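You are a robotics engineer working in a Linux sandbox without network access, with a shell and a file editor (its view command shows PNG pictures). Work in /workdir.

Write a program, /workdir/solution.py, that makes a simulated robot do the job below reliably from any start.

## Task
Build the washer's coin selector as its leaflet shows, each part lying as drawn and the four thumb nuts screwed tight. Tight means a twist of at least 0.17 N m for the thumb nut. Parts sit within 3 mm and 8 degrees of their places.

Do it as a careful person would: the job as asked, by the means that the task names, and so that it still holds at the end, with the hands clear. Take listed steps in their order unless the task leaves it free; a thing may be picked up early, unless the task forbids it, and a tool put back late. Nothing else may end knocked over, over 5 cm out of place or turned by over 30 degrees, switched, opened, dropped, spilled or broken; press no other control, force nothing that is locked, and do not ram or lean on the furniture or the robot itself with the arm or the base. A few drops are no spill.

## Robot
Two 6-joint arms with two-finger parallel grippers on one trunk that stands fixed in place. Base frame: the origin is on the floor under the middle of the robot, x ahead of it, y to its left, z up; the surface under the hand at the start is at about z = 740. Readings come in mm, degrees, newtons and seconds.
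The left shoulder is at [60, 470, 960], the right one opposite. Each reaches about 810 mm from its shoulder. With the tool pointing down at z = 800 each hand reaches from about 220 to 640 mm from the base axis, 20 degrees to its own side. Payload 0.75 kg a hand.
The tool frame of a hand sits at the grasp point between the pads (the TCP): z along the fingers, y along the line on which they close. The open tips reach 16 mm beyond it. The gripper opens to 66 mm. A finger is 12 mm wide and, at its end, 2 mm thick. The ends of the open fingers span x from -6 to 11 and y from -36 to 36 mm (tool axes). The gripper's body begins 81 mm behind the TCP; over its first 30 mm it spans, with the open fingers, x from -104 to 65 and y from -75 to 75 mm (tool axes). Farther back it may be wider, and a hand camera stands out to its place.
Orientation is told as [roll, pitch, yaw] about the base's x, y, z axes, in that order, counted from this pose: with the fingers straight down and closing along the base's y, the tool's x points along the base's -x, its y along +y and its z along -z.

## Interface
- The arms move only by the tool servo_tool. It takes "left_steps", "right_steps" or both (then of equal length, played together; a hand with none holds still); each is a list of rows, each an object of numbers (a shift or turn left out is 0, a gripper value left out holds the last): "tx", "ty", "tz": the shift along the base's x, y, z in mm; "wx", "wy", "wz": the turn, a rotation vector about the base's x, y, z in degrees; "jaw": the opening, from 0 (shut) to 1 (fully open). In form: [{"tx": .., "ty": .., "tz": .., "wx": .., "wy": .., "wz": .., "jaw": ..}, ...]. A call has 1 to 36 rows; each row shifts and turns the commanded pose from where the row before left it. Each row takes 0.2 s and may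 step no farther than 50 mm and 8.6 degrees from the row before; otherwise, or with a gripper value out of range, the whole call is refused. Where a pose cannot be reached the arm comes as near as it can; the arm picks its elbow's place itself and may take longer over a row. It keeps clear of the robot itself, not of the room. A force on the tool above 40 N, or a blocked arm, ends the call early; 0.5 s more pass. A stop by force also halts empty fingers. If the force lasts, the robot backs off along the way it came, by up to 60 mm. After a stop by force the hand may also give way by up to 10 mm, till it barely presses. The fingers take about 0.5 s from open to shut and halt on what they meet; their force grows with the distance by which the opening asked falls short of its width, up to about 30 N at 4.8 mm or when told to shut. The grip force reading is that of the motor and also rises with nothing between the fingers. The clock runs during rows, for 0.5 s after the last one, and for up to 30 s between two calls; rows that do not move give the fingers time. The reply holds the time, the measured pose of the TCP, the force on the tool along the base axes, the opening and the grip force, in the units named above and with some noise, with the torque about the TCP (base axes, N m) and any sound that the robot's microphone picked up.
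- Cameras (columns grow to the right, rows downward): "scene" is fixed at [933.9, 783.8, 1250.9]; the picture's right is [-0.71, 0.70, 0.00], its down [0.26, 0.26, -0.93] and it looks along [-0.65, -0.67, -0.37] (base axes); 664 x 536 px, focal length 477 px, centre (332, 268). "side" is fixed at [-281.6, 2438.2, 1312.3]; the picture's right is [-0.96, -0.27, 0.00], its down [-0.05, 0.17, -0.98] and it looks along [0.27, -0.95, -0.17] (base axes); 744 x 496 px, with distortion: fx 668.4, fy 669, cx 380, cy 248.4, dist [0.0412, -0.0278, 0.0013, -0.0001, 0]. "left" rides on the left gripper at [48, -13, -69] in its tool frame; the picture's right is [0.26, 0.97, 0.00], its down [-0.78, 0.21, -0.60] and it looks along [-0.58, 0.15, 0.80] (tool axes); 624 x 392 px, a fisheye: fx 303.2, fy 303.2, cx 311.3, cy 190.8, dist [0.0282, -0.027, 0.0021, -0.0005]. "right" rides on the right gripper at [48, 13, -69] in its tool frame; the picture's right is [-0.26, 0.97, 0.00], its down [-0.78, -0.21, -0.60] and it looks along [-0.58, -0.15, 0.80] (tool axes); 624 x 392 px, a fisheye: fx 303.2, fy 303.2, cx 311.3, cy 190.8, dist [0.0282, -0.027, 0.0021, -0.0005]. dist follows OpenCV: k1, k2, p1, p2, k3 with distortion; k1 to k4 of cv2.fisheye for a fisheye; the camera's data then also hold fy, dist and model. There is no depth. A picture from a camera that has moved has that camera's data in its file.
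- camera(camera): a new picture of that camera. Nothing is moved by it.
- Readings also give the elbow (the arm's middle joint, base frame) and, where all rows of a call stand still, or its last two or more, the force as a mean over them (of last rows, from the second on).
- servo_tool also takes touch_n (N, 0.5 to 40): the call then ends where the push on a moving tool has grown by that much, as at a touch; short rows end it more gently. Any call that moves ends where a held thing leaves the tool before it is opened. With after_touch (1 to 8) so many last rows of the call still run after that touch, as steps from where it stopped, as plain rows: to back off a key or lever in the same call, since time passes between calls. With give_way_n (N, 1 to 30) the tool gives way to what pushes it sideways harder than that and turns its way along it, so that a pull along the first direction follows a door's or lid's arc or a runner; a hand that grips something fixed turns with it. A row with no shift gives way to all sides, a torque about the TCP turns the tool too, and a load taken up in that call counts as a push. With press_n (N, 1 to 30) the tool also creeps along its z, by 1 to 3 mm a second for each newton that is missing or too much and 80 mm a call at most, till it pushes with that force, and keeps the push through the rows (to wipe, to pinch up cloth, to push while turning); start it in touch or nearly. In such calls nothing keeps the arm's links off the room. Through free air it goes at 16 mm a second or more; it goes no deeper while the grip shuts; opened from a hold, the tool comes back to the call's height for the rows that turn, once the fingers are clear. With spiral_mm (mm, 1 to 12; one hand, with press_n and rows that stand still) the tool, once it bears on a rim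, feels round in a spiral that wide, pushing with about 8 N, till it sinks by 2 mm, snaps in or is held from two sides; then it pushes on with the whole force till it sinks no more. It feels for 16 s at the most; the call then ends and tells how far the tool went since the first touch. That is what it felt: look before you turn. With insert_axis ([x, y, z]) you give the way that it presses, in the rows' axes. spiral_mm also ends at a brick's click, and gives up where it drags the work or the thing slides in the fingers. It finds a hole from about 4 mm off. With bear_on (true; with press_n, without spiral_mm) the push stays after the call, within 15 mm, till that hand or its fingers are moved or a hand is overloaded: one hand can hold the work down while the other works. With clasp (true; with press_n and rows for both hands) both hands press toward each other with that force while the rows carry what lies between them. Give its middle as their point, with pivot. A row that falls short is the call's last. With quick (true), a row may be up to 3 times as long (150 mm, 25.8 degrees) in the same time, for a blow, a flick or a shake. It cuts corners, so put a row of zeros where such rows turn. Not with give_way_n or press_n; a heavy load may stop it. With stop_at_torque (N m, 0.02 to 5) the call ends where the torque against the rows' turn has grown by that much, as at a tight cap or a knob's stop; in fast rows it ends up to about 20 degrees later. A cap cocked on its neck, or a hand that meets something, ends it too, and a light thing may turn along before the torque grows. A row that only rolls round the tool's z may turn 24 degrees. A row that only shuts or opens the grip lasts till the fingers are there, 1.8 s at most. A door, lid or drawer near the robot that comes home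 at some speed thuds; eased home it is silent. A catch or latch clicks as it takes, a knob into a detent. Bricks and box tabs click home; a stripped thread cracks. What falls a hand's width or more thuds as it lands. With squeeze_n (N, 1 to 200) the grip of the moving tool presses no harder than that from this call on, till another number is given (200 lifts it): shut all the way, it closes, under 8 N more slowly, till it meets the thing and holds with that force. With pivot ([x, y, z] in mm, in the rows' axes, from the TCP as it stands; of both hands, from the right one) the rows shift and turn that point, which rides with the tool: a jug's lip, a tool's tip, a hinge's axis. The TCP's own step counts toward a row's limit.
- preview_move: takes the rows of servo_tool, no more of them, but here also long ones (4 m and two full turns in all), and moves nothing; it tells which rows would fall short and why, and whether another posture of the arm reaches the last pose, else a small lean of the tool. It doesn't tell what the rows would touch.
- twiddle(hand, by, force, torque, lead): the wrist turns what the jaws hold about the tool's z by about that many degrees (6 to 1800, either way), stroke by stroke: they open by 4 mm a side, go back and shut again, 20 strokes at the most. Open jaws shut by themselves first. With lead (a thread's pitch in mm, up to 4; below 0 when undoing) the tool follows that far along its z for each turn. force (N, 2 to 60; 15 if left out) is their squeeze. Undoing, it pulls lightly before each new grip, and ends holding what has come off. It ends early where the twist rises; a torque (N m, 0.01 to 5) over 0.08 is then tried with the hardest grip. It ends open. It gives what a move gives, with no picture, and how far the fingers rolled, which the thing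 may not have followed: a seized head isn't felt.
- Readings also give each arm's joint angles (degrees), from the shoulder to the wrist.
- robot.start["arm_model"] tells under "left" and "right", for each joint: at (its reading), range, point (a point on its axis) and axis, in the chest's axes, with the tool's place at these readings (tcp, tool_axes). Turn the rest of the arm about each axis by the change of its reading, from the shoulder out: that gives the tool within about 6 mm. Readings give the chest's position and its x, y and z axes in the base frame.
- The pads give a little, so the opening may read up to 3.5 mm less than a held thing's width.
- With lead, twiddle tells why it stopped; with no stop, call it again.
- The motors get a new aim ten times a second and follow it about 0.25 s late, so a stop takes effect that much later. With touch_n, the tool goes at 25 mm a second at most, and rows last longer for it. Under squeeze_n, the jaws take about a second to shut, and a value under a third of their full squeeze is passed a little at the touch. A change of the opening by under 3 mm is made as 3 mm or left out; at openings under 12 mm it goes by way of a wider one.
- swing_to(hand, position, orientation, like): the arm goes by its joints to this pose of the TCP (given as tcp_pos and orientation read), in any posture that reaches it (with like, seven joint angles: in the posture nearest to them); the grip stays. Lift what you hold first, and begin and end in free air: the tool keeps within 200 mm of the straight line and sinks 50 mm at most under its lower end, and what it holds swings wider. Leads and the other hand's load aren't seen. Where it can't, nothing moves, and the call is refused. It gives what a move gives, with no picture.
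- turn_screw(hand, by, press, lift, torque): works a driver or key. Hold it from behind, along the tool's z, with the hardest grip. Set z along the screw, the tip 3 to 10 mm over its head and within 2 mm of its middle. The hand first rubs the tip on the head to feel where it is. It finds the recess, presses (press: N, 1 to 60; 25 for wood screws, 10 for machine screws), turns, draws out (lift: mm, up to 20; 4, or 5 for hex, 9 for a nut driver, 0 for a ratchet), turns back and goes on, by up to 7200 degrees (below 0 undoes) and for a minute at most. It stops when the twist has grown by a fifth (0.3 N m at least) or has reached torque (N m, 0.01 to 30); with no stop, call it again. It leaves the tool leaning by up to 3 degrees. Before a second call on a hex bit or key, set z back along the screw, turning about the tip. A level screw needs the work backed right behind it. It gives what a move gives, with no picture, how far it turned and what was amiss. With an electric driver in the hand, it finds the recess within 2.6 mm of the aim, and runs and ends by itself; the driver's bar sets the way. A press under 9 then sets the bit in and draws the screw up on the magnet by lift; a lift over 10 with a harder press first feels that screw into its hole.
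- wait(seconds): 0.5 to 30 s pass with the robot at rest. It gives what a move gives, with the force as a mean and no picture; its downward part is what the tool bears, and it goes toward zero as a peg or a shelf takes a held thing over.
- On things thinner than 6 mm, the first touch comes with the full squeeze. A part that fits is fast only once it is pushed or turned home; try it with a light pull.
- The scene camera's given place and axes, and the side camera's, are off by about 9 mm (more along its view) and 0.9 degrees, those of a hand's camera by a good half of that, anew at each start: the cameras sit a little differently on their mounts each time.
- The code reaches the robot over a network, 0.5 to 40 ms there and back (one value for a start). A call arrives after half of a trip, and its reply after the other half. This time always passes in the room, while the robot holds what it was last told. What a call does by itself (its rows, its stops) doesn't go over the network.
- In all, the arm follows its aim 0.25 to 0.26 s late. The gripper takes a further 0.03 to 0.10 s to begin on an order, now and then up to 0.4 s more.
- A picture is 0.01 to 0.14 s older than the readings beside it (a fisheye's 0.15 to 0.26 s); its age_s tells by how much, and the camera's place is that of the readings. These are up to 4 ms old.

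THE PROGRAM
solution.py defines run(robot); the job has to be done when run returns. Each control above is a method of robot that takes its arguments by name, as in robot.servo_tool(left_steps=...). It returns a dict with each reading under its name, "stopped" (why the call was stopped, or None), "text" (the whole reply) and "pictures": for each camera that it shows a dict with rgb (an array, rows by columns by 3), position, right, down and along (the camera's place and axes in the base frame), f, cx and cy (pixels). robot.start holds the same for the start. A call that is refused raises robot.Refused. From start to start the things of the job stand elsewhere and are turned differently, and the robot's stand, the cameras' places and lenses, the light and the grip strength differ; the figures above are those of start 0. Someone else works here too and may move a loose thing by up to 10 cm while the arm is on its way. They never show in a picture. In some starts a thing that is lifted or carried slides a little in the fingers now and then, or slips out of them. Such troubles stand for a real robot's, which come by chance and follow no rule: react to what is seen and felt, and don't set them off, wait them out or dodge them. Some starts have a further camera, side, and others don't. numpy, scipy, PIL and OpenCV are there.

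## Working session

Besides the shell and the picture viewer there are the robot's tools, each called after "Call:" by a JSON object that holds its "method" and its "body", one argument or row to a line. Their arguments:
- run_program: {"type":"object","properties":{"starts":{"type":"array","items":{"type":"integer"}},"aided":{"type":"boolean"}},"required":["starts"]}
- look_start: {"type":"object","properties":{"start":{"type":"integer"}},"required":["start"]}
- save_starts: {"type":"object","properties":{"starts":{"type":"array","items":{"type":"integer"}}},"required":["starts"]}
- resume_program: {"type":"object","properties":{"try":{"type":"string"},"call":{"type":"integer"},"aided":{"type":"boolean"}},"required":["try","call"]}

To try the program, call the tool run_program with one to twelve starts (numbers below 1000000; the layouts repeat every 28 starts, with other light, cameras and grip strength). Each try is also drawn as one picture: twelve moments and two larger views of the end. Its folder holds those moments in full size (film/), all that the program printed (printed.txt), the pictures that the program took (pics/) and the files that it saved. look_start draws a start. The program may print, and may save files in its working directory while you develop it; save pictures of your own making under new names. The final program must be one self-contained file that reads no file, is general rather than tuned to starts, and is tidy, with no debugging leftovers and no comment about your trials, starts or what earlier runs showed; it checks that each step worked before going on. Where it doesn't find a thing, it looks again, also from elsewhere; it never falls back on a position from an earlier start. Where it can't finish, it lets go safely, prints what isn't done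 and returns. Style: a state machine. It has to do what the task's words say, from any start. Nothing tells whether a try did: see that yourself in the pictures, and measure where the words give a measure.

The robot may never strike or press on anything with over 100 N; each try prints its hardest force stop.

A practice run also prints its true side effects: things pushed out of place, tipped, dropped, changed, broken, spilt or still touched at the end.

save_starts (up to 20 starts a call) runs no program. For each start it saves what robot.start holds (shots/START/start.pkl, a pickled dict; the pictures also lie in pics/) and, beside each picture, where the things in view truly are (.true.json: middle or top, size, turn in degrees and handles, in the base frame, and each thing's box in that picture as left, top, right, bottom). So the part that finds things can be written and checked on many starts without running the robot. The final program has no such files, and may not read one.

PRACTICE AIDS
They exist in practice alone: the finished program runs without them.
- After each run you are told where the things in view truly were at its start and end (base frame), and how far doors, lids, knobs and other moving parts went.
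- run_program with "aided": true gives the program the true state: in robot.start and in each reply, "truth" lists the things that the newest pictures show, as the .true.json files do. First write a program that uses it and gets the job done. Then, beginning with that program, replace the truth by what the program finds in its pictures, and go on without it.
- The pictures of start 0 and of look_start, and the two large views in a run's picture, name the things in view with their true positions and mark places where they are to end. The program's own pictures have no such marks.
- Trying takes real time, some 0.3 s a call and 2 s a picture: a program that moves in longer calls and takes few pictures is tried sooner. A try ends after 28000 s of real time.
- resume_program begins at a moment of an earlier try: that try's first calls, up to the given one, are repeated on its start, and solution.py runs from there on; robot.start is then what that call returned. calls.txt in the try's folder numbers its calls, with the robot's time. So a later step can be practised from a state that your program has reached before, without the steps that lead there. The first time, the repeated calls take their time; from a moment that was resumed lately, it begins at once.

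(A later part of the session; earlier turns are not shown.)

```bash
cd /workdir && cat src/c_vision.py
```

```text
# ------------------------------------------------------------------------------------------------ pictures

class Picture:
    """A picture of a hand camera. `camera` is its pose; `blockers` lists (shape, pose, margin) that may hide things."""

    BINS = 8

    def __init__(self, data, camera, blockers=()):
        self.data, self.rgb = data, data["rgb"]
        self.camera, self.blockers = camera, list(blockers)
        self.focal = np.array([data["f"], data.get("fy", data["f"])])
        self.centre = np.array([data["cx"], data["cy"]])
        self.dist = np.asarray(data["dist"], float)[:4]
        self.size = np.array(self.rgb.shape[1::-1])
        self.smooth = cv2.GaussianBlur(self.rgb.astype(np.float32), (0, 0), 0.7)
        steps = np.linalg.norm(self.smooth[2::3, ::3] - self.smooth[:-2:3, ::3], axis=2) / 2
        self.faint = max(2.0, 2.5 * float(np.percentile(steps[steps > 0], 35)))
        self._responses = None

    @property
    def eye(self):
        return self.camera[:3, 3]

    def placed(self, camera, blockers):
        """The same picture with another pose of its camera and other blockers."""
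        other = copy.copy(self)
        other.camera, other.blockers = camera, list(blockers)
        return other

    def _stretch(self, theta):
        t, k = theta * theta, self.dist
        return 1 + t * (k[0] + t * (k[1] + t * (k[2] + t * k[3])))

    def project(self, points):
        c = (points - self.eye) @ self.camera[:3, :3]
        r = np.maximum(np.hypot(c[..., 0], c[..., 1]), 1e-9)
        theta = np.minimum(np.arctan2(r, c[..., 2]), 1.5)
        return self.centre + self.focal * c[..., :2] * (theta * self._stretch(theta) / r)[..., None]

    def rays(self, pixels):
        xy = (np.asarray(pixels, float) - self.centre) / self.focal
        r = np.maximum(np.linalg.norm(xy, axis=-1, keepdims=True), 1e-9)
        theta = r
        for _ in range(6):
            theta = r / self._stretch(theta)
        return np.concatenate([xy * np.sin(theta) / r, np.cos(theta)], -1) @ self.camera[:3, :3].T

    def onto(self, pixels, z):
        """Where the pixels' rays meet the level plane at height z."""
        way = self.rays(pixels)
        return self.eye + way * (z - self.eye[2]) / np.minimum(way[..., 2:], -0.02)

    def inside(self, pixels, border=4):
        lit = np.linalg.norm(pixels - self.centre, axis=-1) < 0.52 * self.size[0] - border
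        return lit & (pixels >= border).all(-1) & (pixels < self.size - 1 - border).all(-1)

    def shows(self, points, pixels=None):
        seen = self.inside(self.project(points) if pixels is None else pixels)
        for shape, T, margin in self.blockers:
            if seen.any():
                back = inverse(T)
                seen[seen] = ~shape.hides(carry(back, self.eye), carry(back, points[seen]), margin)
        return seen

    def colours(self, pixels):
        if not np.size(pixels):
            return np.zeros((0, 3))
        grid = np.asarray(pixels, np.float32).reshape(-1, np.shape(pixels)[-2], 2)
        found = cv2.remap(self.smooth, grid, None, cv2.INTER_LINEAR, borderMode=cv2.BORDER_REPLICATE)
        return found.reshape(np.shape(pixels)[:-1] + (3,))

    def responses(self):
        """For each of BINS directions, how clearly an edge runs across that direction within a pixel or so."""
        if self._responses is None:
            image = cv2.GaussianBlur(self.smooth, (0, 0), 0.7)
            gx, gy = (cv2.Sobel(image, cv2.CV_32F, dx, 1 - dx, scale=0.125) for dx in (1, 0))
            xx, yy, xy = (gx * gx).sum(2), (gy * gy).sum(2), (gx * gy).sum(2)
            power = np.sqrt((xx - yy) ** 2 + 4 * xy ** 2) + 1e-6
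            strength = power / (power + self.faint ** 2)
            crest = strength * np.sqrt(power / cv2.dilate(power, np.ones((5, 5))))
            maps = []
            for k in range(self.BINS):
                double = 2 * np.pi * k / self.BINS
                along = np.maximum(((xx - yy) * np.cos(double) + 2 * xy * np.sin(double)) / power, 0)
                maps.append(cv2.dilate(np.uint8(255 * crest * along * along), np.ones((3, 3))))
            self._responses = np.array(maps)
        return self._responses

    def trace(self, shape, T):
        """The visible edge samples of a shape: points, pixels, normals (outward on silhouettes), silhouette flags."""
        points, outward, visible = shape.outline(carry(inverse(T), self.eye))
        if shape.is_polished:
            visible &= np.maximum(shape.edges[:, 6:9] @ T[2, :3], shape.edges[:, 9:12] @ T[2, :3]) > 0.6
        points = carry(T, points[visible])
        pixels = self.project(points)
        seen = self.shows(points, pixels)
        points, pixels, outward = points[seen], pixels[seen], outward[visible][seen] @ T[:3, :3].T
        along = self.project(points + 0.2 * shape.edges[visible, 3:6][seen] @ T[:3, :3].T) - pixels
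        normals = unit(along[:, ::-1] * [-1, 1])
        flip = ((self.project(points + 0.2 * outward) - pixels) * normals).sum(1) < 0
        normals[flip] *= -1
        return points, pixels, normals, outward.any(1)

    def nearest_edges(self, pixels, normals, span):
        """Along each normal, the offset of the likeliest edge within span pixels, and how clear it is (0 to 1)."""
        s = np.arange(-span - 1, span + 1.01, 0.5)
        grid = pixels[:, None] + s[None, :, None] * normals[:, None]
        side = normals[:, None, ::-1] * [-1.2, 1.2]
        before, middle, after = (self.colours(grid + k * side) for k in (-1, 0, 1))
        profile = (before + middle + after) / 3
        slope = np.linalg.norm(profile[:, 2:] - profile[:, :-2], axis=2)
        lengthwise = np.linalg.norm(after - before, axis=2)[:, 2:-2] / 2.4
        peak, s = slope[:, 1:-1], s[2:-2]
        clear = peak ** 2 / (peak ** 2 + self.faint ** 2 + 4 * lengthwise ** 2)
        clear *= (peak >= slope[:, :-2]) & (peak > slope[:, 2:])
        worth = clear * np.sqrt(peak / (peak.max(1, keepdims=True) + 1e-6)) * np.exp(-2 * (s / span) ** 2)
        i, j = np.arange(len(pixels)), worth.argmax(1)
        a, b, c = slope[i, j], slope[i, j + 1], slope[i, j + 2]
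        return s[j] + np.clip(0.25 * (a - c) / np.minimum(a - 2 * b + c, -1e-6), -0.3, 0.3), clear[i, j]

    def best_shift(self, shape, T, span):
        """Slides the shape's edges over the picture by up to span pixels. Returns the best score and pose."""
        _, pixels, normals, _ = self.trace(shape, T)
        if len(pixels) < 12:
            return 0.0, T
        every = max(1, len(pixels) // 90)
        bins = np.round(np.arctan2(normals[:, 1], normals[:, 0]) * self.BINS / np.pi).astype(int) % self.BINS
        steps = np.arange(-span, span + 1, 1 if span <= 8 else 2)
        u, v = (np.clip(pixels[::every, k, None].round().astype(int) + steps, 0, self.size[k] - 1) for k in (0, 1))
        scores = self.responses()[bins[::every, None, None], v[:, :, None], u[:, None, :]].mean(0) / 255
        row, column = np.unravel_index(scores.argmax(), scores.shape)
        middle = pixels.mean(0)
        old, new = self.rays([middle, middle + [steps[column], steps[row]]])
        return float(scores[row, column]), shifted(T, (new - old) * np.linalg.norm(T[:3, 3] - self.eye))


class Fit:
    """A fitted pose with its covariance. `score` is the share of its edges that the pictures confirm, and `weakest`
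    is that share among the edges of the least confirmed direction."""

    def __init__(self, T, score=0.0, weakest=0.0, count=0, covariance=np.eye(6) * 1e4):
        self.T, self.score, self.weakest, self.count, self.covariance = T, score, weakest, count, covariance


SWELLING = 0.2
DIRECTIONS = np.array([np.cos(np.arange(6) * np.pi / 6), np.sin(np.arange(6) * np.pi / 6)])


def fit_pose(shape, pictures, T, weights, spans=(6, 4, 3, 2), expected=None):
    """Draws the shape's edges onto those of the pictures, held by a prior of the given weights about `expected`.

    Blur and glare let a thing look a little larger or smaller than it is; that swelling is a seventh unknown."""
    expected = T if expected is None else expected
    prior = block_diag(weights.T @ weights, SWELLING ** -2)
    result = Fit(T)
    for span in spans:
        seen = []
        for picture in pictures:
            points, pixels, normals, silhouette = picture.trace(shape, T)
            if len(points) >= 6:
                offsets, clear = picture.nearest_edges(pixels, normals, span)
                slopes = np.stack([((picture.project(points + 0.05 * e) - pixels) * normals).sum(1) / 0.05
                                   for e in np.eye(3)], 1)
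                J = np.c_[np.radians(np.cross(points - T[:3, 3], slopes)), slopes, silhouette * np.linalg.norm(slopes, axis=1)]
                seen.append((J, offsets, clear, np.where(silhouette | shape.is_polished, 1.0, 0.5), normals))
        if not seen:
            return Fit(T)
        J, offsets, clear, worth, normals = (np.concatenate(column) for column in zip(*seen))
        noise = 0.4 * np.sqrt(max(1.0, len(J) / 40))
        off_prior, step = np.r_[step_between(expected, T), 0], np.zeros(7)
        for scale in (span / 2, span / 3, span / 4):
            w = worth * clear / (1 + ((offsets - J @ step) / max(scale, 0.6)) ** 2) / noise ** 2
            information = J.T @ (J * w[:, None]) + prior
            step = np.linalg.solve(information, J.T @ (w * offsets) - prior @ off_prior)
        T, step[6] = nudged(T, step[:6]), np.clip(step[6], -2 * SWELLING, 2 * SWELLING)
        agree = clear * np.exp(-0.5 * ((offsets - J @ step) / 0.9) ** 2)
        shares = worth[:, None] * (normals @ DIRECTIONS) ** 6
        result = Fit(T, float(agree @ worth / worth.sum()), float((agree @ shares / (shares.sum(0) + 0.5)).min()), len(J),
                     np.linalg.inv(information)[:6, :6])
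    return result
```

```bash
cd /workdir && cat src/d_arm.py src/e_calibration.py
```

```text
# ------------------------------------------------------------------------------------------------ the arms

UPPER_ARM, FOREARM, HAND = 305.94, 300.0, 199.7
HAND_TO_TOOL = np.array([[0, 0, 1], [0, 1, 0], [-1, 0, 0]], float)


def hinge(axis, radians):
    c, s = np.cos(radians), np.sin(radians)
    i, j = (axis + 1) % 3, (axis + 2) % 3
    R = np.zeros(np.shape(radians) + (3, 3))
    R[..., axis, axis], R[..., i, i], R[..., j, j], R[..., j, i], R[..., i, j] = 1, c, c, s, -s
    return R


def forward(shoulder, joints):
    """The tool's pose and the step that it makes per degree of each joint.

    The joints are: the arm's heading, the upper arm's dip below level, the elbow's bend, and the wrist's roll,
    pitch and second roll."""
    R, point, axes, points = np.eye(3), np.array(shoulder, float), [], []
    for axis, turn, length in zip((2, 1, 1, 0, 1, 0), np.radians(joints), (0, UPPER_ARM, FOREARM, 0, HAND, 0)):
        axes.append(R[:, axis])
        points.append(point)
        R = R @ hinge(axis, turn)
        point = point + length * R[:, 0]
    axes = np.array(axes)
    return pose(R @ HAND_TO_TOOL, point), np.c_[axes, np.radians(np.cross(axes, point - np.array(points)))].T


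def backward(shoulder, T):
    """The joints for one pose or a stack of poses. Out of reach, the elbow's bend is zero."""
    wrist = T[..., :3, 3] - HAND * T[..., :3, 2] - shoulder
    x, y, z = np.moveaxis(wrist, -1, 0)
    bend = np.arccos(np.clip((x * x + y * y + z * z - UPPER_ARM ** 2 - FOREARM ** 2) / (2 * UPPER_ARM * FOREARM), -1, 1))
    dip = -np.arctan2(z, np.hypot(x, y)) - np.arctan2(FOREARM * np.sin(bend), UPPER_ARM + FOREARM * np.cos(bend))
    swing = np.arctan2(y, x)
    N = hinge(1, -dip - bend) @ hinge(2, -swing) @ T[..., :3, :3] @ HAND_TO_TOOL.T
    return np.degrees(np.stack([swing, dip, bend, np.arctan2(N[..., 1, 0], -N[..., 2, 0]),
                                np.arccos(np.clip(N[..., 0, 0], -1, 1)), np.arctan2(N[..., 0, 1], N[..., 0, 2])], -1))


def reading_pose(reply, side):
    turn = Rotation.from_euler("xyz", reply[side + "_orientation"], degrees=True).as_matrix()
    return pose(turn @ TOOL_DOWN, reply[side + "_tcp_pos"])


def camera_pose(data):
    return pose(Rotation.from_matrix(np.array([data["right"], data["down"], data["along"]]).T).as_matrix(), data["position"])


def usual_lead(joints, ways):
    """By how much the command leads joints that last ran the given ways (1, -1, or 0 for neither)."""
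    reach = (UPPER_ARM * np.cos(np.radians(joints[1])) + FOREARM * np.cos(np.radians(joints[1] + joints[2]))) / 540
    return np.array([0, -1.15 * reach, -0.38, 0, 0, 0]) + ways * np.array([0.15, 0.83 * reach, 0.2, 0.12, 0.12, 0.12])


class Slipped(Exception):
    """The part has left the fingers."""


class Hindered(Exception):
    """A move that should have been free was stopped."""


class HandPicture(Picture):
    """A picture together with the posture in which the arm took it. `others` are its blockers beside the fingers."""

    def __init__(self, arm, data, joints, opening, others=()):
        super().__init__(data, None)
        self.arm, self.joints, self.opening = arm, joints, opening
        self.locate(others)

    def locate(self, others=()):
        """Places the picture by the arm's latest calibration, and returns it."""
        self.tool = self.arm.pose_at(self.joints)
        self.camera, self.blockers = self.tool @ self.arm.mount, [(fingers(round(self.opening)), self.tool, 1.0), *others]
        return self


class Arm:
    """One arm with its gripper and camera. Poses are those of the true fingers, as far as they are calibrated.

    The joints sag, and stick until their command leads them far enough. So the command is kept track of, and exact
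    moves end with each joint running the same way every time, which makes its lead repeat."""

    ROWS = 36
    SETTLING_TIME = 0.5
    ROW_KEYS = ("wx", "wy", "wz", "tx", "ty", "tz")
    TIPS = 18 * EZ
    DEAD_BAND = np.array([0.3, 2.2, 1.1, 0.2, 0.6, 0.2])
    NEWTON_METRES_PER_DEGREE = 2.7

    def __init__(self, robot, side):
        self.robot, self.side = robot, side
        self.sign = 1 if side == "left" else -1
        self.shoulder = np.array([60.0, 470.0 * self.sign, 960.0])
        self.offsets, self.flange = np.zeros(6), np.eye(4)
        self.given_mount = inverse(reading_pose(robot.start, side)) @ camera_pose(robot.start["pictures"][side])
        self.mount = self.given_mount
        self.command, self.ways = None, np.zeros(6)
        self.trim, self.trimmed_at = None, np.zeros(6)
        self.load = None
        self.take_in(robot.start)

    def take_in(self, reply):
        self.reply = reply
        self.joints = backward(self.shoulder, reading_pose(reply, self.side))
        self.opening = float(reply[self.side + "_grip_width"])
        if self.load and self.opening < self.load.grip.width - 5:
            self.command = None
            raise Slipped

    def call(self, control, **arguments):
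        try:
            self.take_in(control(**arguments))
        except self.robot.Refused as refusal:
            raise Hindered(str(refusal)) from None

    def pose_at(self, joints):
        return forward(self.shoulder, joints + self.offsets)[0] @ self.flange

    def joints_for(self, T):
        return backward(self.shoulder, T @ inverse(self.flange)) - self.offsets

    @property
    def tool(self):
        return self.pose_at(self.joints)

    def miss(self, T):
        """How far the fingertips are from their place, with an error in height counting less."""
        step = lever(self.tool[:3, :3] @ self.TIPS) @ step_between(self.tool, T)
        return float(np.linalg.norm(step * [0.08, 0.08, 0.4, 1, 1, 0.35]))

    def look(self, blockers=()):
        time.sleep(self.SETTLING_TIME)
        data = self.robot.camera(camera=self.side)["pictures"][self.side]
        self.joints = backward(self.shoulder, camera_pose(data) @ inverse(self.given_mount))
        return HandPicture(self, data, self.joints, self.opening, blockers)

    def swing(self, aim):
        """Sets the command to these joint values, which must be near the present ones."""
        T, self.command = forward(self.shoulder, aim)[0], None
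        angles = Rotation.from_matrix(T[:3, :3] @ TOOL_DOWN).as_euler("xyz", degrees=True)
        self.call(self.robot.swing_to, hand=self.side, position=T[:3, 3].tolist(), orientation=angles.tolist(),
                  like=list(self.reply[self.side + "_joint angles"]))
        self.command = None if self.reply["stopped"] else T

    def relax(self):
        """Sets the command to where it just holds the arm up."""
        self.ways = np.zeros(6)
        self.swing(self.joints + usual_lead(self.joints, self.ways))

    def rows_through(self, aims, step_mm=49.0):
        """The rows that take the command through these joint values."""
        if self.command is None:
            self.relax()
        rows, last = [], self.command
        for aim in aims:
            T = forward(self.shoulder, aim)[0]
            step = step_between(last, T)
            only_rolls = np.linalg.norm(np.r_[np.cross(step[:3], T[:3, 2]), step[3:]]) < 0.01
            count = int(max(np.linalg.norm(step[:3]) / (23.5 if only_rolls else 8.5), np.linalg.norm(step[3:]) / step_mm)) + 1
            rows += [dict(zip(self.ROW_KEYS, (step / count).tolist())) for _ in range(count)]
            last = T
        return rows

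    def play(self, rows, **options):
        """Plays rows, in as many calls as they need. Returns why they were stopped, or None."""
        command, self.command = self.command, None
        for first in range(0, len(rows), self.ROWS):
            self.call(self.robot.servo_tool, **{self.side + "_steps": rows[first:first + self.ROWS]}, **options)
            if self.reply["stopped"]:
                return self.reply["stopped"]
        if command is not None and "press_n" not in options:
            for row in rows:
                command = nudged(command, np.array([row.get(key, 0.0) for key in self.ROW_KEYS]))
            self.command = command
        return None

    def line(self, T, step_mm=15.0, start=None):
        """The joint path of a straight move to T."""
        start = self.tool if start is None else start
        step = step_between(start, T)
        count = int(max(np.linalg.norm(step[:3]) / 8, np.linalg.norm(step[3:]) / step_mm)) + 1
        return [self.joints_for(nudged(start, step * (k + 1) / count)) for k in range(count)]

    def aloft(self, T):
        """T, raised if need be until the gripper and its load pass over all that lies on the mat."""
        points = np.r_[GRIPPER_CORNERS, self.load.corners] if self.load else GRIPPER_CORNERS
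        return shifted(T, EZ * max(0.0, CLEAR_HEIGHT - carry(T, points)[:, 2].min()))

    def route(self, stops):
        """The joint path that rises, goes by the joints from stop to stop, and comes straight down on the last."""
        start, end = self.tool, stops[-1]
        stops = [self.aloft(T) for T in (start, *stops)]
        path = self.line(stops[0], 20.0) if stops[0][2, 3] > start[2, 3] + 1 else []
        for A, B in zip(stops, stops[1:]):
            a, b = self.joints_for(A), self.joints_for(B)
            span = np.abs(b - a)
            count = int(max(span[:3].max() / 4.2, span[3:].max() / 7.5, np.linalg.norm(B[:3, 3] - A[:3, 3]) / 40)) + 1
            path += [self.joints_for(self.aloft(self.pose_at(a + (b - a) * (k + 1) / count))) for k in range(count)]
        return path + (self.line(end, 15.0, stops[-1]) if stops[-1][2, 3] > end[2, 3] + 1 else [])

    def rows_along(self, path):
        """The rows that make the joints follow a path."""
        aims, last, ways = [], self.joints, self.ways
        for joints in path:
            moves = np.abs(joints - last) > 0.05
            ways, last = np.where(moves, np.sign(joints - last), ways), np.where(moves, joints, last)
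            aims.append(joints + usual_lead(joints, ways))
        rows, self.ways = self.rows_through(aims), ways
        return rows

    def follow(self, path, opening=None, at_end=False):
        """Moves through free air along a joint path, and changes the opening on the way or at the end."""
        rows = self.rows_along(path) + [{}]
        if opening is not None:
            rows[-at_end]["jaw"] = opening / FULL_OPENING
        if self.play(rows):
            raise Hindered(self.reply["stopped"])

    def screw(self, start, centre, turns, torque):
        """From the tool's pose `start`, goes through these clockwise turns about the upright through centre.

        Returns the turn reached; it ends early where that takes the torque."""
        path = [self.joints_for(turned(start, -EZ * turn, centre)) for turn in turns]
        self.play(self.rows_along(path), stop_at_torque=torque)
        return (heading(start[:, 1]) - heading(self.tool[:, 1]) + 20) % 360 - 20

    @property
    def twist(self):
        """The torque with which the fingers turn something clockwise about the upright, by the wrist's last motor."""
        axis = reading_pose(self.reply, self.side)[:3, 2]
        return float(axis @ self.reply[self.side + "_wrist_torque"] / axis[2])

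    def travel(self, *stops, opening=None):
        if np.abs(self.joints_for(stops[-1]) - self.trimmed_at).max() > 12:
            self.trim = None
        self.follow(self.route(stops), opening)

    def rise(self, mm):
        self.follow(self.line(shifted(self.tool, mm * EZ), 8.0))

    def goal_for(self, T):
        """The joints for an exact move to T. Close to the last one, the elbow keeps its bend and the tool tips a little
        instead, since a nearly straight elbow has to travel far for a small change."""
        goal, axis, tips = self.joints_for(T), unit(np.cross(EZ, T[:3, 3] - self.shoulder)), carry(T, self.TIPS)
        tip = 0.1 * (self.trimmed_at[2] - goal[2]) / (self.joints_for(turned(T, 0.1 * axis, tips))[2] - goal[2] + 1e-9)
        return self.joints_for(turned(T, tip * axis, tips)) if self.trim is not None and abs(tip) < 2.0 else goal

    def come_down(self, T, blockers=()):
        """Comes down on T from a little above and takes a picture there. The miss trims the next command."""
        goal = self.goal_for(T)
        fall = (self.joints_for(T) - self.joints_for(shifted(T, 5 * EZ))) * [1, 1, 0, 1, 1, 1]
        self.ways = np.where(fall < -0.05, -1, 1)
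        trim, gain = (np.zeros(6), 0.9) if self.trim is None else (self.trim, 0.6)
        aim = goal + usual_lead(goal, self.ways) + trim
        self.swing(aim - self.ways * (np.maximum(np.abs(fall), 0.25) + self.DEAD_BAND))
        time.sleep(self.SETTLING_TIME)
        self.swing(aim)
        picture = self.look(blockers)
        if not self.reply["stopped"]:
            trim = np.clip(trim + gain * (goal - self.joints), -0.9, 0.9)
        self.trim, self.trimmed_at = trim, goal
        note("  down", (lever(18 * T[:3, 2]) @ step_between(T, self.tool)), "trim", self.trim)  #D
        return picture

    def dip(self, T):
        """Goes on down to T after come_down, just as exactly."""
        goal = self.goal_for(T)
        self.swing(goal + usual_lead(goal, self.ways) + self.trim)

    def lower(self, T, push):
        """Goes on down to T slowly after come_down, and then pushes for a moment with so many newtons."""
        goal = self.goal_for(T)
        aim = goal + (usual_lead(goal, self.ways) + self.trim) * [0, 1, 1, 1, 1, 1]
        torques = -push * np.degrees(forward(self.shoulder, goal)[1][5]) / 1000
        pushing = aim + torques / self.NEWTON_METRES_PER_DEGREE
        self.play(self.rows_through([aim, pushing, pushing, aim], 2.5))

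    def feel_for_hole(self):
        down = reading_pose(self.reply, self.side)[:3, :3] @ self.tool[:3, :3].T @ -EZ
        self.play([{}] * 3, press_n=5, spiral_mm=2.5, insert_axis=down.tolist())

    def set_opening(self, opening, **options):
        return self.play([{"jaw": float(np.clip(opening / FULL_OPENING, 0, 1))}], **options)

    def shut(self, squeeze=200.0):
        """Shuts the fingers until they press."""
        for _ in range(3):
            self.set_opening(0, squeeze_n=squeeze)
            if self.reply[self.side + "_finger_force"] > min(0.6 * squeeze, 12):
                break


# ------------------------------------------------------------------------------------------------ calibration

def find_mount(arm, pictures):
    """Finds where the camera sits against the open fingers, from the mean of pictures with various backgrounds."""
    opening = pictures[0].opening
    mean = Picture({**pictures[0].data, "rgb": np.mean([p.rgb for p in pictures], axis=0, dtype=np.float32)}, arm.given_mount)
    shape = finger_edges(opening)
    points, pixels, normals, _ = mean.trace(shape, np.eye(4))
    cores = mean.project(np.array([3, opening / 2 + 3, -5]) * np.c_[np.ones(len(points)), np.sign(points[:, 1]), np.ones(len(points))])
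    outward = 4 * normals * np.sign(((pixels - cores) * normals).sum(1, keepdims=True))
    steps = np.arange(-19.5, 20, 1.5)
    offsets = np.stack(np.meshgrid(steps[3:-3], steps[3:-3], steps), -1).reshape(-1, 3)
    tried = mean.project(points[None, ::2] + offsets[:, None])
    outer, inner = (np.log(mean.colours(tried + k * outward[::2]).max(-1) + 25) for k in (1, -1))
    best = offsets[np.clip(outer - inner, -0.7, 0.7).mean(1).argmax()]
    fit = fit_pose(shape, [mean], pose(t=best), stiffness(0.35, 6), (8, 6, 4, 3, 2), np.eye(4))
    note("mount", arm.side, step_between(np.eye(4), fit.T), fit.score)  #D
    if fit.score > 0.7:
        arm.mount = inverse(fit.T) @ arm.given_mount
    return fit.score > 0.7


def level_grid(frame, us, vs):
    """Points of a frame's level plane, with rows along its first axis and columns along its second."""
    return carry(frame, np.stack(np.meshgrid(us, vs, [0], indexing="ij"), -1)[:, :, 0])


def top_view(picture, points):
    """The colours at a grid of points, and where the picture shows them."""
    pixels = picture.project(points)
    seen = picture.shows(points.reshape(-1, 3), pixels.reshape(-1, 2))
    return picture.colours(pixels), seen.reshape(points.shape[:2])


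def greenness(rgb):
    return (rgb[..., 1] - rgb[..., 0]) / (rgb[..., 1] + rgb[..., 0] + 20)


def guess_plate(picture):
    """The pose of the grey, plate-sized patch in the green mat, with a score from 0 to 1."""
    steps = np.arange(-80, 81) * 4.0
    points = level_grid(pose(t=picture.onto(picture.centre + [0, -70], PLATE_TOP)), steps, steps)
    rgb, seen = top_view(picture, points)
    green = np.clip((greenness(rgb) - 0.02) / 0.06, 0, 1) * seen
    grey = np.clip(3.5 - 10 * np.ptp(rgb, axis=2) / (rgb.max(2) + 20), 0, 1) * (1 - green) * seen
    best = (0.0, np.eye(4))
    grid = level_grid(np.eye(4), steps[45:-45], steps[45:-45])
    for turn in range(-110, -69, 5):
        outside = (np.abs(grid @ spin(turn * EZ))[..., :2] - [97, 67]).max(-1)
        inner, outer = (((outside > low) & (outside < low + 18)).astype(np.float32) for low in (-20, 2))
        shares = [cv2.filter2D(layer.astype(np.float32), -1, ring / ring.sum(), borderType=cv2.BORDER_CONSTANT)
                  for layer, ring in ((grey - green, inner), (green, outer))]
        score = np.minimum(*shares) + 0.5 * (shares[0] + shares[1])
        if score.max() / 2 > best[0]:
            best = (score.max() / 2, pose(spin(turn * EZ), points[np.unravel_index(score.argmax(), score.shape)]))
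    return best


def search_plate(picture, guess, spread, tries):
    """Fits the plate from a rough guess, then from poses scattered round the best so far by `spread` mm."""
    random = np.random.default_rng(0)
    best = Fit(guess)
    for attempt in range(tries):
        scatter = random.normal(size=6) * spread * [0.3, 0.3, 0.3, 0.5, 0.5, 0.8] * (attempt > 0)
        start = picture.best_shift(PLATE, nudged(best.T if attempt % 2 else guess, scatter), int(2 * spread))[1]
        fit = fit_pose(PLATE, [picture], start, stiffness(3, 10), (12, 8, 6, 4, 3, 2))
        best = fit if fit.score > best.score else best
        if best.score > 0.5 and attempt >= 2:
            break
    return best


class Calibration:
    """Learns the plate's pose, and how the true joints and fingers of both arms differ from their readings, from
    sightings of the plate."""

    ARM_SPREAD = [2.0] * 6 + [0.3] * 3 + [1.2] * 3
    NOISE = np.diag([0.08] * 3 + [0.25] * 3) ** 2

    def __init__(self, arms):
        self.arms, self.sightings, self.plate = arms, [], None
        self.counts = {arm.side: 0 for arm in arms}
        self.state, self.prior_state = np.zeros((2, 6 + 12 * len(arms)))
        self.information = self.prior = np.diag(np.array([0.05, 0.05, 20, 100, 100, 1.0] + self.ARM_SPREAD * len(arms)) ** -2)

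    def loosen(self):
        """Allows for the plate having been pushed since it was last seen."""
        covariance = np.linalg.inv(self.information)
        covariance[2:5, 2:5] += np.diag([5.0, 20.0, 20.0]) ** 2
        self.sightings, self.prior_state, self.prior = [], self.state.copy(), np.linalg.inv(covariance)

    def add(self, picture, fit):
        if self.plate is None:
            self.plate = self.first_plate = pose(spin(heading(fit.T[:, 0]) * EZ), [*fit.T[:2, 3], PLATE_TOP])
        self.sightings.append((picture.arm, picture.joints, inverse(picture.tool) @ fit.T,
                               np.linalg.inv(fit.covariance + self.NOISE)))
        self.counts[picture.arm.side] += 1
        for _ in range(3):
            self.improve()

    def improve(self):
        information, gradient = self.prior, self.prior @ (self.state - self.prior_state)
        for arm, joints, plate_in_tool, weight in self.sightings:
            flange, slopes = forward(arm.shoulder, joints + arm.offsets)
            seen = flange @ arm.flange @ plate_in_tool
            error = step_between(self.plate, seen)
            J, first = np.zeros((6, len(self.state))), 6 + 12 * self.arms.index(arm)
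            J[:, :6] = -np.eye(6)
            J[:, first:first + 12] = lever(seen[:3, 3] - flange[:3, 3]) @ np.c_[slopes, np.kron(np.eye(2), flange[:3, :3])]
            if self.counts[arm.side] > 4 and len(self.sightings) > 1:
                weight = weight / (1 + error @ weight @ error / 30)
            information = information + J.T @ weight @ J
            gradient = gradient + J.T @ weight @ error
        self.state, self.information = self.state - np.linalg.solve(information, gradient), information
        self.plate = nudged(self.first_plate, self.state[:6])
        for arm, values in zip(self.arms, self.state[6:].reshape(-1, 12)):
            arm.offsets, arm.flange = values[:6], nudged(np.eye(4), values[6:])
```

```bash
cd /workdir && cat src/f_world.py src/g_plans.py
```

```text
# ------------------------------------------------------------------------------------------------ what is where

class Thing:
    """A part at the pose T. `seat` is its pose on the plate once it has been fitted there. A nut stands `height` over
    its seat until it is screwed down."""

    def __init__(self, kind, T, score=0.0, seat=None):
        self.kind, self.T, self.score, self.seat = kind, T, score, seat
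        self.height, self.is_tight = kind.short_of_seat, False
        self.failed_holds = []


class Load:
    """A part in the fingers, at the pose T in the tool's frame. `anchor` is that pose as the grip left it."""

    def __init__(self, thing, grip, T):
        self.thing, self.grip, self.T, self.anchor = thing, grip, T, T

    @property
    def corners(self):
        return carry(self.T, self.thing.kind.shape.corners if self.thing.kind is not COVER else body_cloud(COVER)[::3])


@lru_cache(maxsize=None)
def cloud_of(shape_or_solid):
    """Points all over a shape, for finding how near the gripper comes to it."""
    solids = getattr(shape_or_solid, "solids", [shape_or_solid])
    rims = [solid.edges[:, :3] for solid in solids]
    return np.vstack(rims + [(rim[::2] + solid.middle) / 2 + (rim[::2] - solid.middle) * EZ / 2 for rim, solid in zip(rims, solids)])


def sheet_cloud(width, depth, z):
    return np.stack(np.meshgrid(np.linspace(-width / 2, width / 2, 25), np.linspace(-depth / 2, depth / 2, 18), [z]), -1).reshape(-1, 3)


PLATE_CLOUD = np.vstack([cloud_of(solid) for solid in PLATE_SOLIDS])
COVER_SHEET = sheet_cloud(194, 134, -7.0)


def body_cloud(kind):
    return np.r_[cloud_of(kind.shape), COVER_SHEET] if kind is COVER else cloud_of(kind.shape)


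@lru_cache(maxsize=None)
def mass_centre(kind):
    volumes = [ConvexHull(solid.corners).volume for solid in kind.shape.solids]
    return np.average([solid.corners.mean(0) for solid in kind.shape.solids], axis=0, weights=volumes)


def mass_height(kind, ups):
    """How high the centre of mass lies over a level floor when these directions of the part point up."""
    return (ups @ (mass_centre(kind) - kind.shape.corners).T).max(-1)


def same_rest(kind, a, b):
    if kind.is_round:
        return any(abs((twin[:3, :3] @ a)[2] - b[2]) < 0.3 for twin in kind.twins)
    return any(angle(twin[:3, :3] @ a, b) < 20 for twin in kind.twins)


@lru_cache(maxsize=None)
def rests_of(kind):
    """The directions in the part that point up when it rests on a level floor, beginning with upright."""
    rests = [EZ]
    if kind in (COVER, ANVIL):
        return rests + [EY] * (kind is ANVIL)
    around = np.array([spin(EZ * turn) @ [0.1, 0, 1] for turn in range(0, 360, 30)])
    faces = -Solid(kind.shape.corners).planes[:, :3]
    for up in unit(faces[np.argsort(mass_height(kind, faces))]):
        stable = (mass_height(kind, unit(around @ aligning(EZ, up).T)) > mass_height(kind, up)).all()
        if stable and not any(same_rest(kind, up, rest) for rest in rests):
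            rests.append(up)
    return rests


def attitudes(kind, up, step):
    """The different turns, about `step` degrees apart, of a part that rests with this direction up."""
    if kind.is_round and abs(up[2]) > 0.9:
        return [aligning(up, EZ)]
    twofold = any(angle(twin[:3, :3] @ up, up) < 1 or kind.is_round for twin in kind.twins[1:])
    span = 180 if twofold else 360
    return [spin(EZ * turn) @ aligning(up, EZ) for turn in np.linspace(0, span, round(span / step), endpoint=False)]


def resting_height(kind, R, floor):
    return floor + (kind.half_height if kind is COVER else -(kind.shape.corners @ R[2]).min())


def nearest_twin(kind, T, like):
    """Among the poses in which the part looks as it does at T, the one that is turned most like `like`."""
    twins = [T @ twin for twin in kind.twins]
    if kind.is_round:
        twins = [pose(aligning(like[:3, 2], twin[:3, 2]) @ like[:3, :3], T[:3, 3]) for twin in twins]
    return min(twins, key=lambda twin: np.linalg.norm(step_between(like, twin)[:3]))


def pinched(kind, grip, T):
    """The part's pose in the tool's frame after the pads have squared and centred it, from the pose T before."""
    across, middle = T[:3, :3] @ grip.across, carry(T, grip.middle)
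    by_flank = kind.is_round and abs(grip.across[2]) < 0.5
    R = aligning(T[:3, 2], T[:3, 2] * [1, 0, 1]) if by_flank else aligning(across, EY * np.sign(across[1]))
    return pose(R @ T[:3, :3], R @ (T[:3, 3] - middle) + middle * [1, 0, 1])


def settled(kind, T, floor):
    """The pose into which a part falls that is let go at T just over a level floor."""
    if kind.is_round:
        ups = [EZ, -EZ, unit(T[2, :3] * [1, 1, 0])]
    else:
        ups = [twin[:3, :3] @ up for up in rests_of(kind) for twin in kind.twins]
    R = aligning(T[:3, :3] @ max(ups, key=lambda up: up @ T[2, :3]), EZ) @ T[:3, :3]
    return pose(R, [*T[:2, 3], resting_height(kind, R, floor)])


def levelled(kind, T):
    """T, with its tilt set right if the part lies nearly as it would on a level floor."""
    rest = settled(kind, T, 0.0)
    return pose(rest[:3, :3], T[:3, 3]) if np.linalg.norm(step_between(T, rest)[:3]) < 4.5 else T


class World:
    def __init__(self, calibration):
        self.calibration, self.things = calibration, []
        self.mat, self.leaflet = None, None

    @property
    def plate(self):
        return self.calibration.plate

    def pose_of(self, thing):
        return thing.T if thing.seat is None else self.plate @ thing.seat

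    def missing(self, kind):
        return len(kind.seats) - sum(thing.kind is kind for thing in self.things)

    def open_seats(self, kind):
        return [seat for seat in kind.seats if not any(thing.seat is seat for thing in self.things)]

    def loose(self, kind):
        return [thing for thing in self.things if thing.kind is kind and thing.seat is None]

    def slack_nuts(self):
        return [thing for thing in self.things if thing.kind is NUT and thing.seat is not None and not thing.is_tight]

    def uncovered(self):
        """The parts that are not under the cover."""
        is_open = bool(self.open_seats(COVER))
        return [thing for thing in self.things if is_open or thing.seat is None or thing.kind in (COVER, NUT)]

    def when_due(self, thing):
        """The world as it will be when this part's turn has come."""
        later, kinds = copy.copy(self), KINDS[:KINDS.index(thing.kind) + 1]
        later.things = [other for other in self.things if other is thing or other.kind not in kinds]
        later.things += [Thing(kind, None, seat=seat) for kind in kinds for seat in kind.seats]
        return later

    def explains(self, place, within=10.0):
        """Whether a known part lies at this place."""
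        clouds = (carry(self.pose_of(thing), body_cloud(thing.kind) if thing.seat is None else cloud_of(thing.kind.shape))
                  for thing in self.uncovered())
        return any(np.linalg.norm(cloud[:, :2] - place[:2], axis=1).min() < within for cloud in clouds)

    def mat_depth(self, points):
        """How far inside the mat's border the points lie."""
        return (MAT_HALF - np.abs(carry(inverse(self.mat), points)[..., :2])).min(-1)

    def plate_depth(self, points):
        return (np.array([97, 67]) - np.abs(carry(inverse(self.plate), points)[..., :2])).min(-1)

    def outward(self, point):
        """The level direction in which the mat's nearest border is crossed."""
        uv = carry(inverse(self.mat), point)[:2]
        axis = np.argmin(MAT_HALF - np.abs(uv))
        return self.mat[:3, axis] * np.sign(uv[axis])

    def floor(self, points, margin=0.0):
        top = PLATE_TOP + COVER_TOP * (not self.open_seats(COVER))
        return np.where(self.plate_depth(points) > -margin, top, np.where(self.mat_depth(points) > -margin, MAT, TABLE))

    def walls(self):
        """The tall things before and behind the mat, as (shape, pose)."""
        return [(BEAM, np.eye(4)), (BASKET, self.mat)] + ([] if self.leaflet is None else [(LEAFLET, self.leaflet)])

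    def wall_gap(self, points):
        return min(shape.distance(carry(inverse(T), points)).min() for shape, T in self.walls())

    def cloud(self, without=None):
        """Points on everything low."""
        parts = [carry(self.plate, PLATE_CLOUD), carry(self.mat, cloud_of(BATTENS))]
        parts += [carry(self.pose_of(thing), body_cloud(thing.kind)) for thing in self.things if thing is not without]
        return np.vstack(parts)

    def fitted_blockers(self, plate, without=None):
        """The fitted parts on a plate at this pose, as Picture takes things that may hide others."""
        return [(thing.kind.shape, plate @ thing.seat, 0.6) for thing in self.things
                if thing.seat is not None and thing is not without]

    def blockers(self, without=None):
        return [] if self.mat is None else [(MAT_SLAB, self.mat, 0.0)] + self.fitted_blockers(self.plate, without)


# ------------------------------------------------------------------------------------------------ choosing a hold

PAD = np.array([3.3, 0.0, 13.0])
HOVER = 40.0
NO_WAY = 1e3


def lean_of(tools):
    return np.degrees(np.arccos(np.clip(-tools[..., 2, 2], -1, 1)))


def strain(arm, tools, rises=(0.0, 55.0)):
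    """For a stack of tool poses: a cost that grows as the arm nears its limits there or straight above."""
    cost = 0.0
    for rise in rises:
        raised = tools.copy()
        raised[..., 2, 3] += rise
        _, dip, bend, roll, pitch, twist = np.moveaxis(arm.joints_for(raised), -1, 0)
        cost = cost + np.clip((30 - bend) / 6, 0, 2) ** 2
        for margin, comfortable in ((-9.2 - dip, 7), (dip + 135, 10), (bend - 18, 18), (150 - bend, 10), (pitch - 15, 14),
                                    (120 - pitch, 8), (110 - np.abs(roll), 40), (168 - np.abs(twist), 15)):
            cost = cost + np.where(margin < 0, NO_WAY, 1.5 * np.clip(1 - margin / comfortable, 0, 1) ** 2)
    return cost


def viewpoint(arm, target, distance, turn=0.0, least_lean=-15):
    """The most upright pose that the arm takes with ease in which the target lies `distance` beyond its TCP."""
    facing = spin(EZ * heading(target - arm.shoulder))
    turns = [facing @ spin(-EY * lean) @ spin(EZ * turn) @ TOOL_DOWN for lean in range(least_lean, 66, 5)]
    tools = np.array([pose(R, target - R @ [-12, 0, distance]) for R in turns])
    return tools[np.argmin(strain(arm, tools, [0.0]) + 0.1 * np.arange(len(tools)))]


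def way_up(tool):
    """The steepest way along which open fingers leave a part without sweeping sideways."""
    return unit(EZ - tool[:3, 1] * tool[2, 1])


def room(world, tool, opening, cloud):
    """How near the fingers come to the cloud, the floor or the walls, or half of how near the gripper's body comes."""
    hand = fingers(round(opening))
    local = carry(inverse(tool), cloud)
    corners, body = carry(tool, hand.corners), carry(tool, GRIPPER_SKIN)
    gaps = [(corners[:, 2] - world.floor(corners, 3)).min() + 1, (body[:, 2] - world.floor(body, 6)).min() / 2,
            world.wall_gap(corners), world.wall_gap(body) / 2]
    if len(local):
        gaps += [hand.distance(local).min(), GRIPPER_BODY.distance(local).min() / 2]
    return float(min(gaps))


def crowding(gap):
    return NO_WAY if gap < 0.5 else 6 * max(0.0, 1 - gap / 4) ** 2


class Hold:
    """A grip with the tool's pose in the part's frame."""

    def __init__(self, grip, tool, cost=0.0):
        self.grip, self.tool, self.cost = grip, tool, cost

    def fits(self, kind):
        """Whether both pads bear on the grip, without the fingers meeting the rest of the part first."""
        local = carry(inverse(self.tool), body_cloud(kind))
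        x, y, z = local.T
        on_pad = (z < 14.5) & (np.abs(x - PAD[0]) < 9 - z / 4)
        return (all((on_pad & (side * y > self.grip.width / 2 - 1.2)).any() for side in (1, -1))
                and fingers(round(self.grip.width + 2)).distance(local).min() > 0.4)


def holds_of(kind, T):
    """The ways to hold a part that lies at T: each level grip, from both sides, with several leans and depths."""
    holds, up = [], T[2, :3]
    for grip in kind.grips:
        if abs(grip.across @ up) > 0.6:
            continue
        down = unit(grip.across * (grip.across @ up) - up)
        for across in (grip.across, -grip.across):
            for lean in range(-50, 51, 5):
                z = spin(across * lean) @ down
                R, middle = np.c_[np.cross(across, z), across, z], grip.middle + 3 * (z - down * (z @ down))
                for lift, cost in ((0.0, 0.0), (2.0, 0.4), (4.0, 1.5)):
                    holds.append(Hold(grip, pose(R, middle - lift * down - R @ PAD), cost + grip.cost))
    return holds


def spins_of(kind, T):
    """T, and for a round part the poses that look the same."""
    return [T @ pose(spin(EZ * turn)) for turn in range(0, 360, 15)] if kind.is_round else [T]


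def squared(kind, T):
    """T, with a round part that lies on its side turned until its x axis is level."""
    if kind.is_round and abs(T[2, 2]) < 0.75:
        x = unit(np.cross(T[:3, 2], EZ))
        return pose(np.c_[x, np.cross(T[:3, 2], x), T[:3, 2]], T[:3, 3])
    return T


def swung(poses, vectors, pivots):
    """A stack of poses, each turned by its rotation vector about its pivot."""
    R = Rotation.from_rotvec(vectors.reshape(-1, 3), degrees=True).as_matrix().reshape(vectors.shape + (3,))
    result = poses.copy()
    result[..., :3, :3] = R @ poses[..., :3, :3]
    result[..., :3, 3] = np.einsum("...ij,...j->...i", R, poses[..., :3, 3] - pivots) + pivots
    return result


class Stance:
    """One end of a move: the tool's pose, and the opening with which the fingers come or go."""

    def __init__(self, tool, opening, cost):
        self.tool, self.opening, self.cost = tool, opening, cost


class Site:
    """One end of a move: for each hold, the tool poses that serve there and what they cost."""

    def __init__(self, world, arm, cloud, holds, tools, costs, gaps):
        self.world, self.cloud, self.holds, self.gaps = world, cloud, holds, gaps
        self.tools = tools.reshape(len(holds), -1, 4, 4)
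        self.costs = np.broadcast_to(costs, tools.shape[:-2]).reshape(len(holds), -1).astype(float)
        self.costs[self.tools[..., 2, 2] > -0.5] = NO_WAY
        useful = self.costs < NO_WAY
        self.costs[useful] += strain(arm, self.tools[useful]) + (lean_of(self.tools[useful]) / 22) ** 2
        self.least = self.costs.min(1)

    def best(self, index, ceiling):
        """The cheapest stance for a hold once the room round the gripper is counted, if it costs under ceiling."""
        found, tools, width = None, self.tools[index], self.holds[index].grip.width
        corners = np.r_[GRIPPER_BODY.corners, fingers(round(width + min(self.gaps))).corners]
        lowest = (tools[:, 2, :3] @ corners.T).min(1) + tools[:, 2, 3]
        costs = self.costs[index] + NO_WAY * (lowest < self.world.floor(tools[:, :3, 3], -15) - 0.5)
        for variant in np.argsort(costs)[:12]:
            cost, tool = costs[variant], tools[variant]
            for extra, gap in enumerate(self.gaps):
                if cost + 0.7 * extra >= ceiling:
                    break
                opening = min(width + gap, FULL_OPENING)
                near = self.cloud[np.abs(self.cloud[:, :2] - tool[:2, 3]).max(1) < (190 if lean_of(tool) > 25 else 70)]
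                total = cost + 0.7 * extra + crowding(room(self.world, tool, opening, near))
                if total < ceiling:
                    found, ceiling = Stance(tool, opening, total), total
        return found


def tools_for(holds, poses):
    return np.array(poses)[None] @ np.array([hold.tool for hold in holds])[:, None]


def pick_site(world, arm, thing, holds, T):
    """The tool may come askew, tipped or turned about the upright, since the pads square the part as they shut."""
    is_upright = abs(T[2, 2]) >= 0.75
    tools = tools_for(holds, spins_of(thing.kind, T) if is_upright else [T])
    skews = [0] if thing.kind.is_round and is_upright else range(-40, 41, 8)
    errors = [(tip, skew) for tip in ([0] if len(skews) == 1 else range(-12, 13, 4)) for skew in skews]
    pads, axes = tools[..., :3, 3] + tools[..., :3, :3] @ PAD, unit(np.cross(tools[..., :3, 1], EZ))
    tools = np.stack([swung(swung(tools, axes * tip, pads), 0 * axes + EZ * skew, pads) for tip, skew in errors], 2)
    costs = np.abs(errors) @ [0.4, 1.2 if thing.kind is PARTING_WEDGE else 0.35]
    return Site(world, arm, world.cloud(), holds, tools, costs, (18, 13, 9, 28))


def seat_site(world, arm, thing, holds, seat):
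    kind = thing.kind
    poses = [T for twin in kind.twins for T in spins_of(kind, world.plate @ seat @ twin)]
    return Site(world, arm, world.cloud(without=thing), holds, tools_for(holds, poses), 0.0, (8, 5))


def floor_site(world, arm, thing, holds, poses, costs):
    """The part may be let go aslant, if that leaves the tool more upright and the part falls into its rest."""
    kind, poses = thing.kind, np.array(poses)
    tools = tools_for(holds, poses)
    axes = unit(np.cross(tools[..., :3, 2], -EZ))
    all_tools, all_costs = [], []
    for slant in [0] if kind is COVER else [0, 12, 24, 31, 38]:
        ups = [np.einsum("pji,hpj->hpi", poses[:, :3, :3], EZ * np.cos(a) - np.cross(axes, EZ) * np.sin(a))
               for a in np.radians([slant, slant + 7, slant + 9])]
        heights = [mass_height(kind, up) for up in ups]
        slanted = swung(tools, axes * slant, carry_each(poses, mass_centre(kind)))
        slanted[..., 2, 3] += heights[0] - mass_height(kind, poses[:, 2, :3])
        all_tools.append(slanted)
        all_costs.append(costs + 0.7 * (slant / 12) ** 2 + NO_WAY * (slant > 0) * ((heights[2] < heights[1]) | (lean_of(tools) < slant)))
    return Site(world, arm, world.cloud(without=thing), holds, np.stack(all_tools, 2), np.stack(all_costs, 2), (8, 5))


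def carry_each(poses, point):
    return poses[..., :3, :3] @ point + poses[..., :3, 3]


class Move:
    def __init__(self, arm, hold, pick, place, to_seat):
        self.arm, self.hold, self.pick, self.place, self.to_seat = arm, hold, pick, place, to_seat
        self.cost = hold.cost + pick.cost + place.cost


def cheapest_move(world, arms, thing, place_site, to_seat, ceiling):
    """The cheapest way to take the thing from where it lies to place_site(arm, holds), or None."""
    T = squared(thing.kind, thing.T)
    holds, best = holds_of(thing.kind, T), None
    for hold in holds:
        hold.cost += sum(2 + 3 * (angle(failed.tool[:3, 2], hold.tool[:3, 2]) < 12)
                         for failed in thing.failed_holds if failed.grip is hold.grip)
    for arm in arms if holds else []:
        source = pick_site(world, arm, thing, holds, T)
        if source.least.min() >= ceiling:
            continue
        target = place_site(arm, holds)
        least = source.least + target.least + [hold.cost for hold in holds]
        for index in np.argsort(least)[:250]:
            hold = holds[index]
            if least[index] >= ceiling:
                break
            pick = hold.fits(thing.kind) and source.best(index, ceiling - hold.cost - target.least[index])
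            place = pick and target.best(index, ceiling - hold.cost - pick.cost)
            if place:
                best = Move(arm, hold, pick, place, to_seat)
                ceiling = best.cost
    return best


def free_spots(world, arms, thing):
    """Clear places on the mat for setting a part down: two that both arms reach, and two that suit each arm."""
    kind = thing.kind
    points = level_grid(world.mat, np.arange(-420, 421, 10), np.arange(-145, 141, 10)).reshape(-1, 3)
    cloud = world.cloud(without=thing)[:, :2]
    if kind is COVER:
        clear = cKDTree(cloud / [67, 97]).query(points[:, :2] / [67, 97], p=np.inf)[0] * 67 - 60
    else:
        clear = np.minimum(cKDTree(cloud).query(points[:, :2])[0], world.mat_depth(points) + 8) - kind.shape.reach
    cramped = np.where(clear < 12, NO_WAY, 6 * np.clip(1 - clear / 60, 0, 1) ** 2)
    reaches = np.array([np.linalg.norm((points - arm.shoulder)[:, :2], axis=1) for arm in arms])
    spots = []
    for cost in [np.clip(reaches.max(0) - 560, 0, None) / 25, *(np.abs(reaches - 380) / 60)]:
        cost = cost + cramped
        for _ in range(2):
            if cost.min() < NO_WAY:
                spots.append(points[cost.argmin()])
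                cost = cost + NO_WAY * (np.linalg.norm(points - spots[-1], axis=1) < 70)
    return spots


def onward_costs(world, arms, thing, poses, seat):
    """For upright poses of the part on the mat: what it costs to take it from each to its seat."""
    holds, costs = holds_of(thing.kind, poses[0]), np.full(len(poses), 25.0)
    for arm in arms:
        target = seat_site(world, arm, thing, holds, seat)
        least = target.least + [hold.cost for hold in holds]
        for index in np.argsort(least)[:40]:
            place = least[index] < 25 and holds[index].fits(thing.kind) and target.best(index, 25)
            if place:
                tools = tools_for([holds[index]], [T for upright in poses for T in spins_of(thing.kind, upright)])[0]
                picks = (strain(arm, tools) + (lean_of(tools) / 22) ** 2).reshape(len(poses), -1).min(1)
                costs = np.minimum(costs, picks + place.cost + holds[index].cost)
    return costs


def resting_places(world, arms, thing, seat):
    """Poses in which the part may be set down on its way to the seat, and what the rest of the way costs from each."""
    kind, spots = thing.kind, free_spots(world, arms, thing)
    turns = (0, 180) if kind is COVER else range(0, 360, 30)

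    def laid(up):
        return [pose(R, [*spot[:2], resting_height(kind, R, MAT)])
                for spot in spots for R in (spin(EZ * (turn + heading(world.mat[:, 0]))) @ aligning(up, EZ) for turn in turns)]

    if not spots:
        return [], []
    upright = laid(EZ)
    onward = onward_costs(world, arms, thing, upright, seat)
    flips = [twin for twin in kind.twins if twin[2, 2] < 0][:1]
    poses = upright + [T @ flip for flip in flips for T in upright]
    costs = list(onward) * (1 + len(flips))
    if max((twin[:3, :3] @ thing.T[2, :3])[2] for twin in kind.twins) < 0.75:
        lies = squared(kind, thing.T)[2, :3]
        ups = [lies] if kind.is_round and abs(lies[2]) < 0.75 else \
            [EY, -EY] if kind.is_round else [twin[:3, :3] @ up for up in rests_of(kind)[1:] for twin in kind.twins]
        for up in ups:
            if abs(up[2]) < 0.5 and mass_height(kind, up) < 13:
                poses += laid(up)
                costs += [onward.min() + 14] * len(upright)
    return poses, np.array(costs)


def plan_relay(world, arms, thing, relay_cost=0.0, ceiling=120.0, seat=None):
    """The move that takes the thing to a place on the mat from which it gets to a seat most easily, or None."""
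    poses, costs = resting_places(world, arms, thing, world.open_seats(thing.kind)[0] if seat is None else seat)
    return cheapest_move(world, arms, thing, lambda arm, holds: floor_site(world, arm, thing, holds, poses, costs + relay_cost),
                         False, ceiling) if poses else None


def plan_move(world, arms, thing, seat, relay_cost=5.0):
    """The next move of the thing: to its seat, or onto the mat where it then lies better. None if there is no way."""
    direct = None
    if abs(thing.T[2, 2]) > 0.993 and (thing.T[2, 2] > 0 or any(twin[2, 2] < 0 for twin in thing.kind.twins)):
        direct = cheapest_move(world, arms, thing, lambda arm, holds: seat_site(world, arm, thing, holds, seat), True, 40)
    if direct and direct.cost < relay_cost + 2:
        return direct
    return plan_relay(world, arms, thing, relay_cost, direct.cost if direct else 120.0, seat) or direct


def gets_hemmed_in(world, arms, thing):
    """Whether a part beside the plate will be much harder to pick up when its turn has come than it is now."""
    def cost(world):
        T = squared(thing.kind, thing.T)
        move = cheapest_move(world, arms, thing, lambda arm, holds: pick_site(world, arm, thing, holds, T), False, 120.0)
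        return move.cost if move else NO_WAY

    return world.plate_depth(thing.T[:3, 3]) > -130 and cost(world.when_due(thing)) > cost(world) + 8


class Stroke:
    """A way to turn a nut: the arm, its tool's first pose in the plate's frame, and how far it turns from there."""

    OPENING = 42.0

    def __init__(self, arm, tool, span):
        self.arm, self.tool, self.span = arm, tool, span


def plan_stroke(world, arms, nut):
    """The longest stroke round a nut on its stud, or None. Far from the shoulder, the tool leans all along it."""
    middle, cloud = carry(world.pose_of(nut), NUT.grips[0].middle), world.cloud(without=nut)
    strokes = []
    for arm in arms:
        for lean in (0, 12, 18, 24, 30, 35):
            turns = [spin(EZ * (heading(middle - arm.shoulder) + turn)) @ spin(-EY * lean) @ TOOL_DOWN for turn in range(144, -145, -8)]
            tools = np.array([pose(R, middle - R @ PAD) for R in turns])
            easy = strain(arm, tools, (0.0, 35.0)) < 4.5
            easy[easy] = [room(world, tool, Stroke.OPENING, cloud) > 2.5 for tool in tools[easy]]
            runs = [np.r_[easy[first:], False].argmin() for first in range(len(tools))]
            if max(runs) > 3:
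                strokes.append(Stroke(arm, inverse(world.plate) @ tools[np.argmax(runs)], 8 * (max(runs) - 1)))
    return max(strokes, key=lambda stroke: stroke.span - lean_of(stroke.tool), default=None)


def pairings(world, arms, kind):
    """Pairs of a loose part and an open seat, beginning with those that share out the parts best."""
    things, seats = world.loose(kind), world.open_seats(kind)

    def stretch(arm, T):
        return max(0.0, np.linalg.norm((T[:3, 3] - arm.shoulder)[:2]) - 500) ** 2

    costs = np.array([[min(stretch(arm, thing.T) + stretch(arm, world.plate @ seat) for arm in arms) for seat in seats]
                      for thing in things]).reshape(len(things), len(seats))
    best = list(zip(*linear_sum_assignment(costs)))
    return [(things[i], seats[j]) for i, j in sorted(np.ndindex(costs.shape), key=lambda pair: (pair not in best, costs[pair]))]
```

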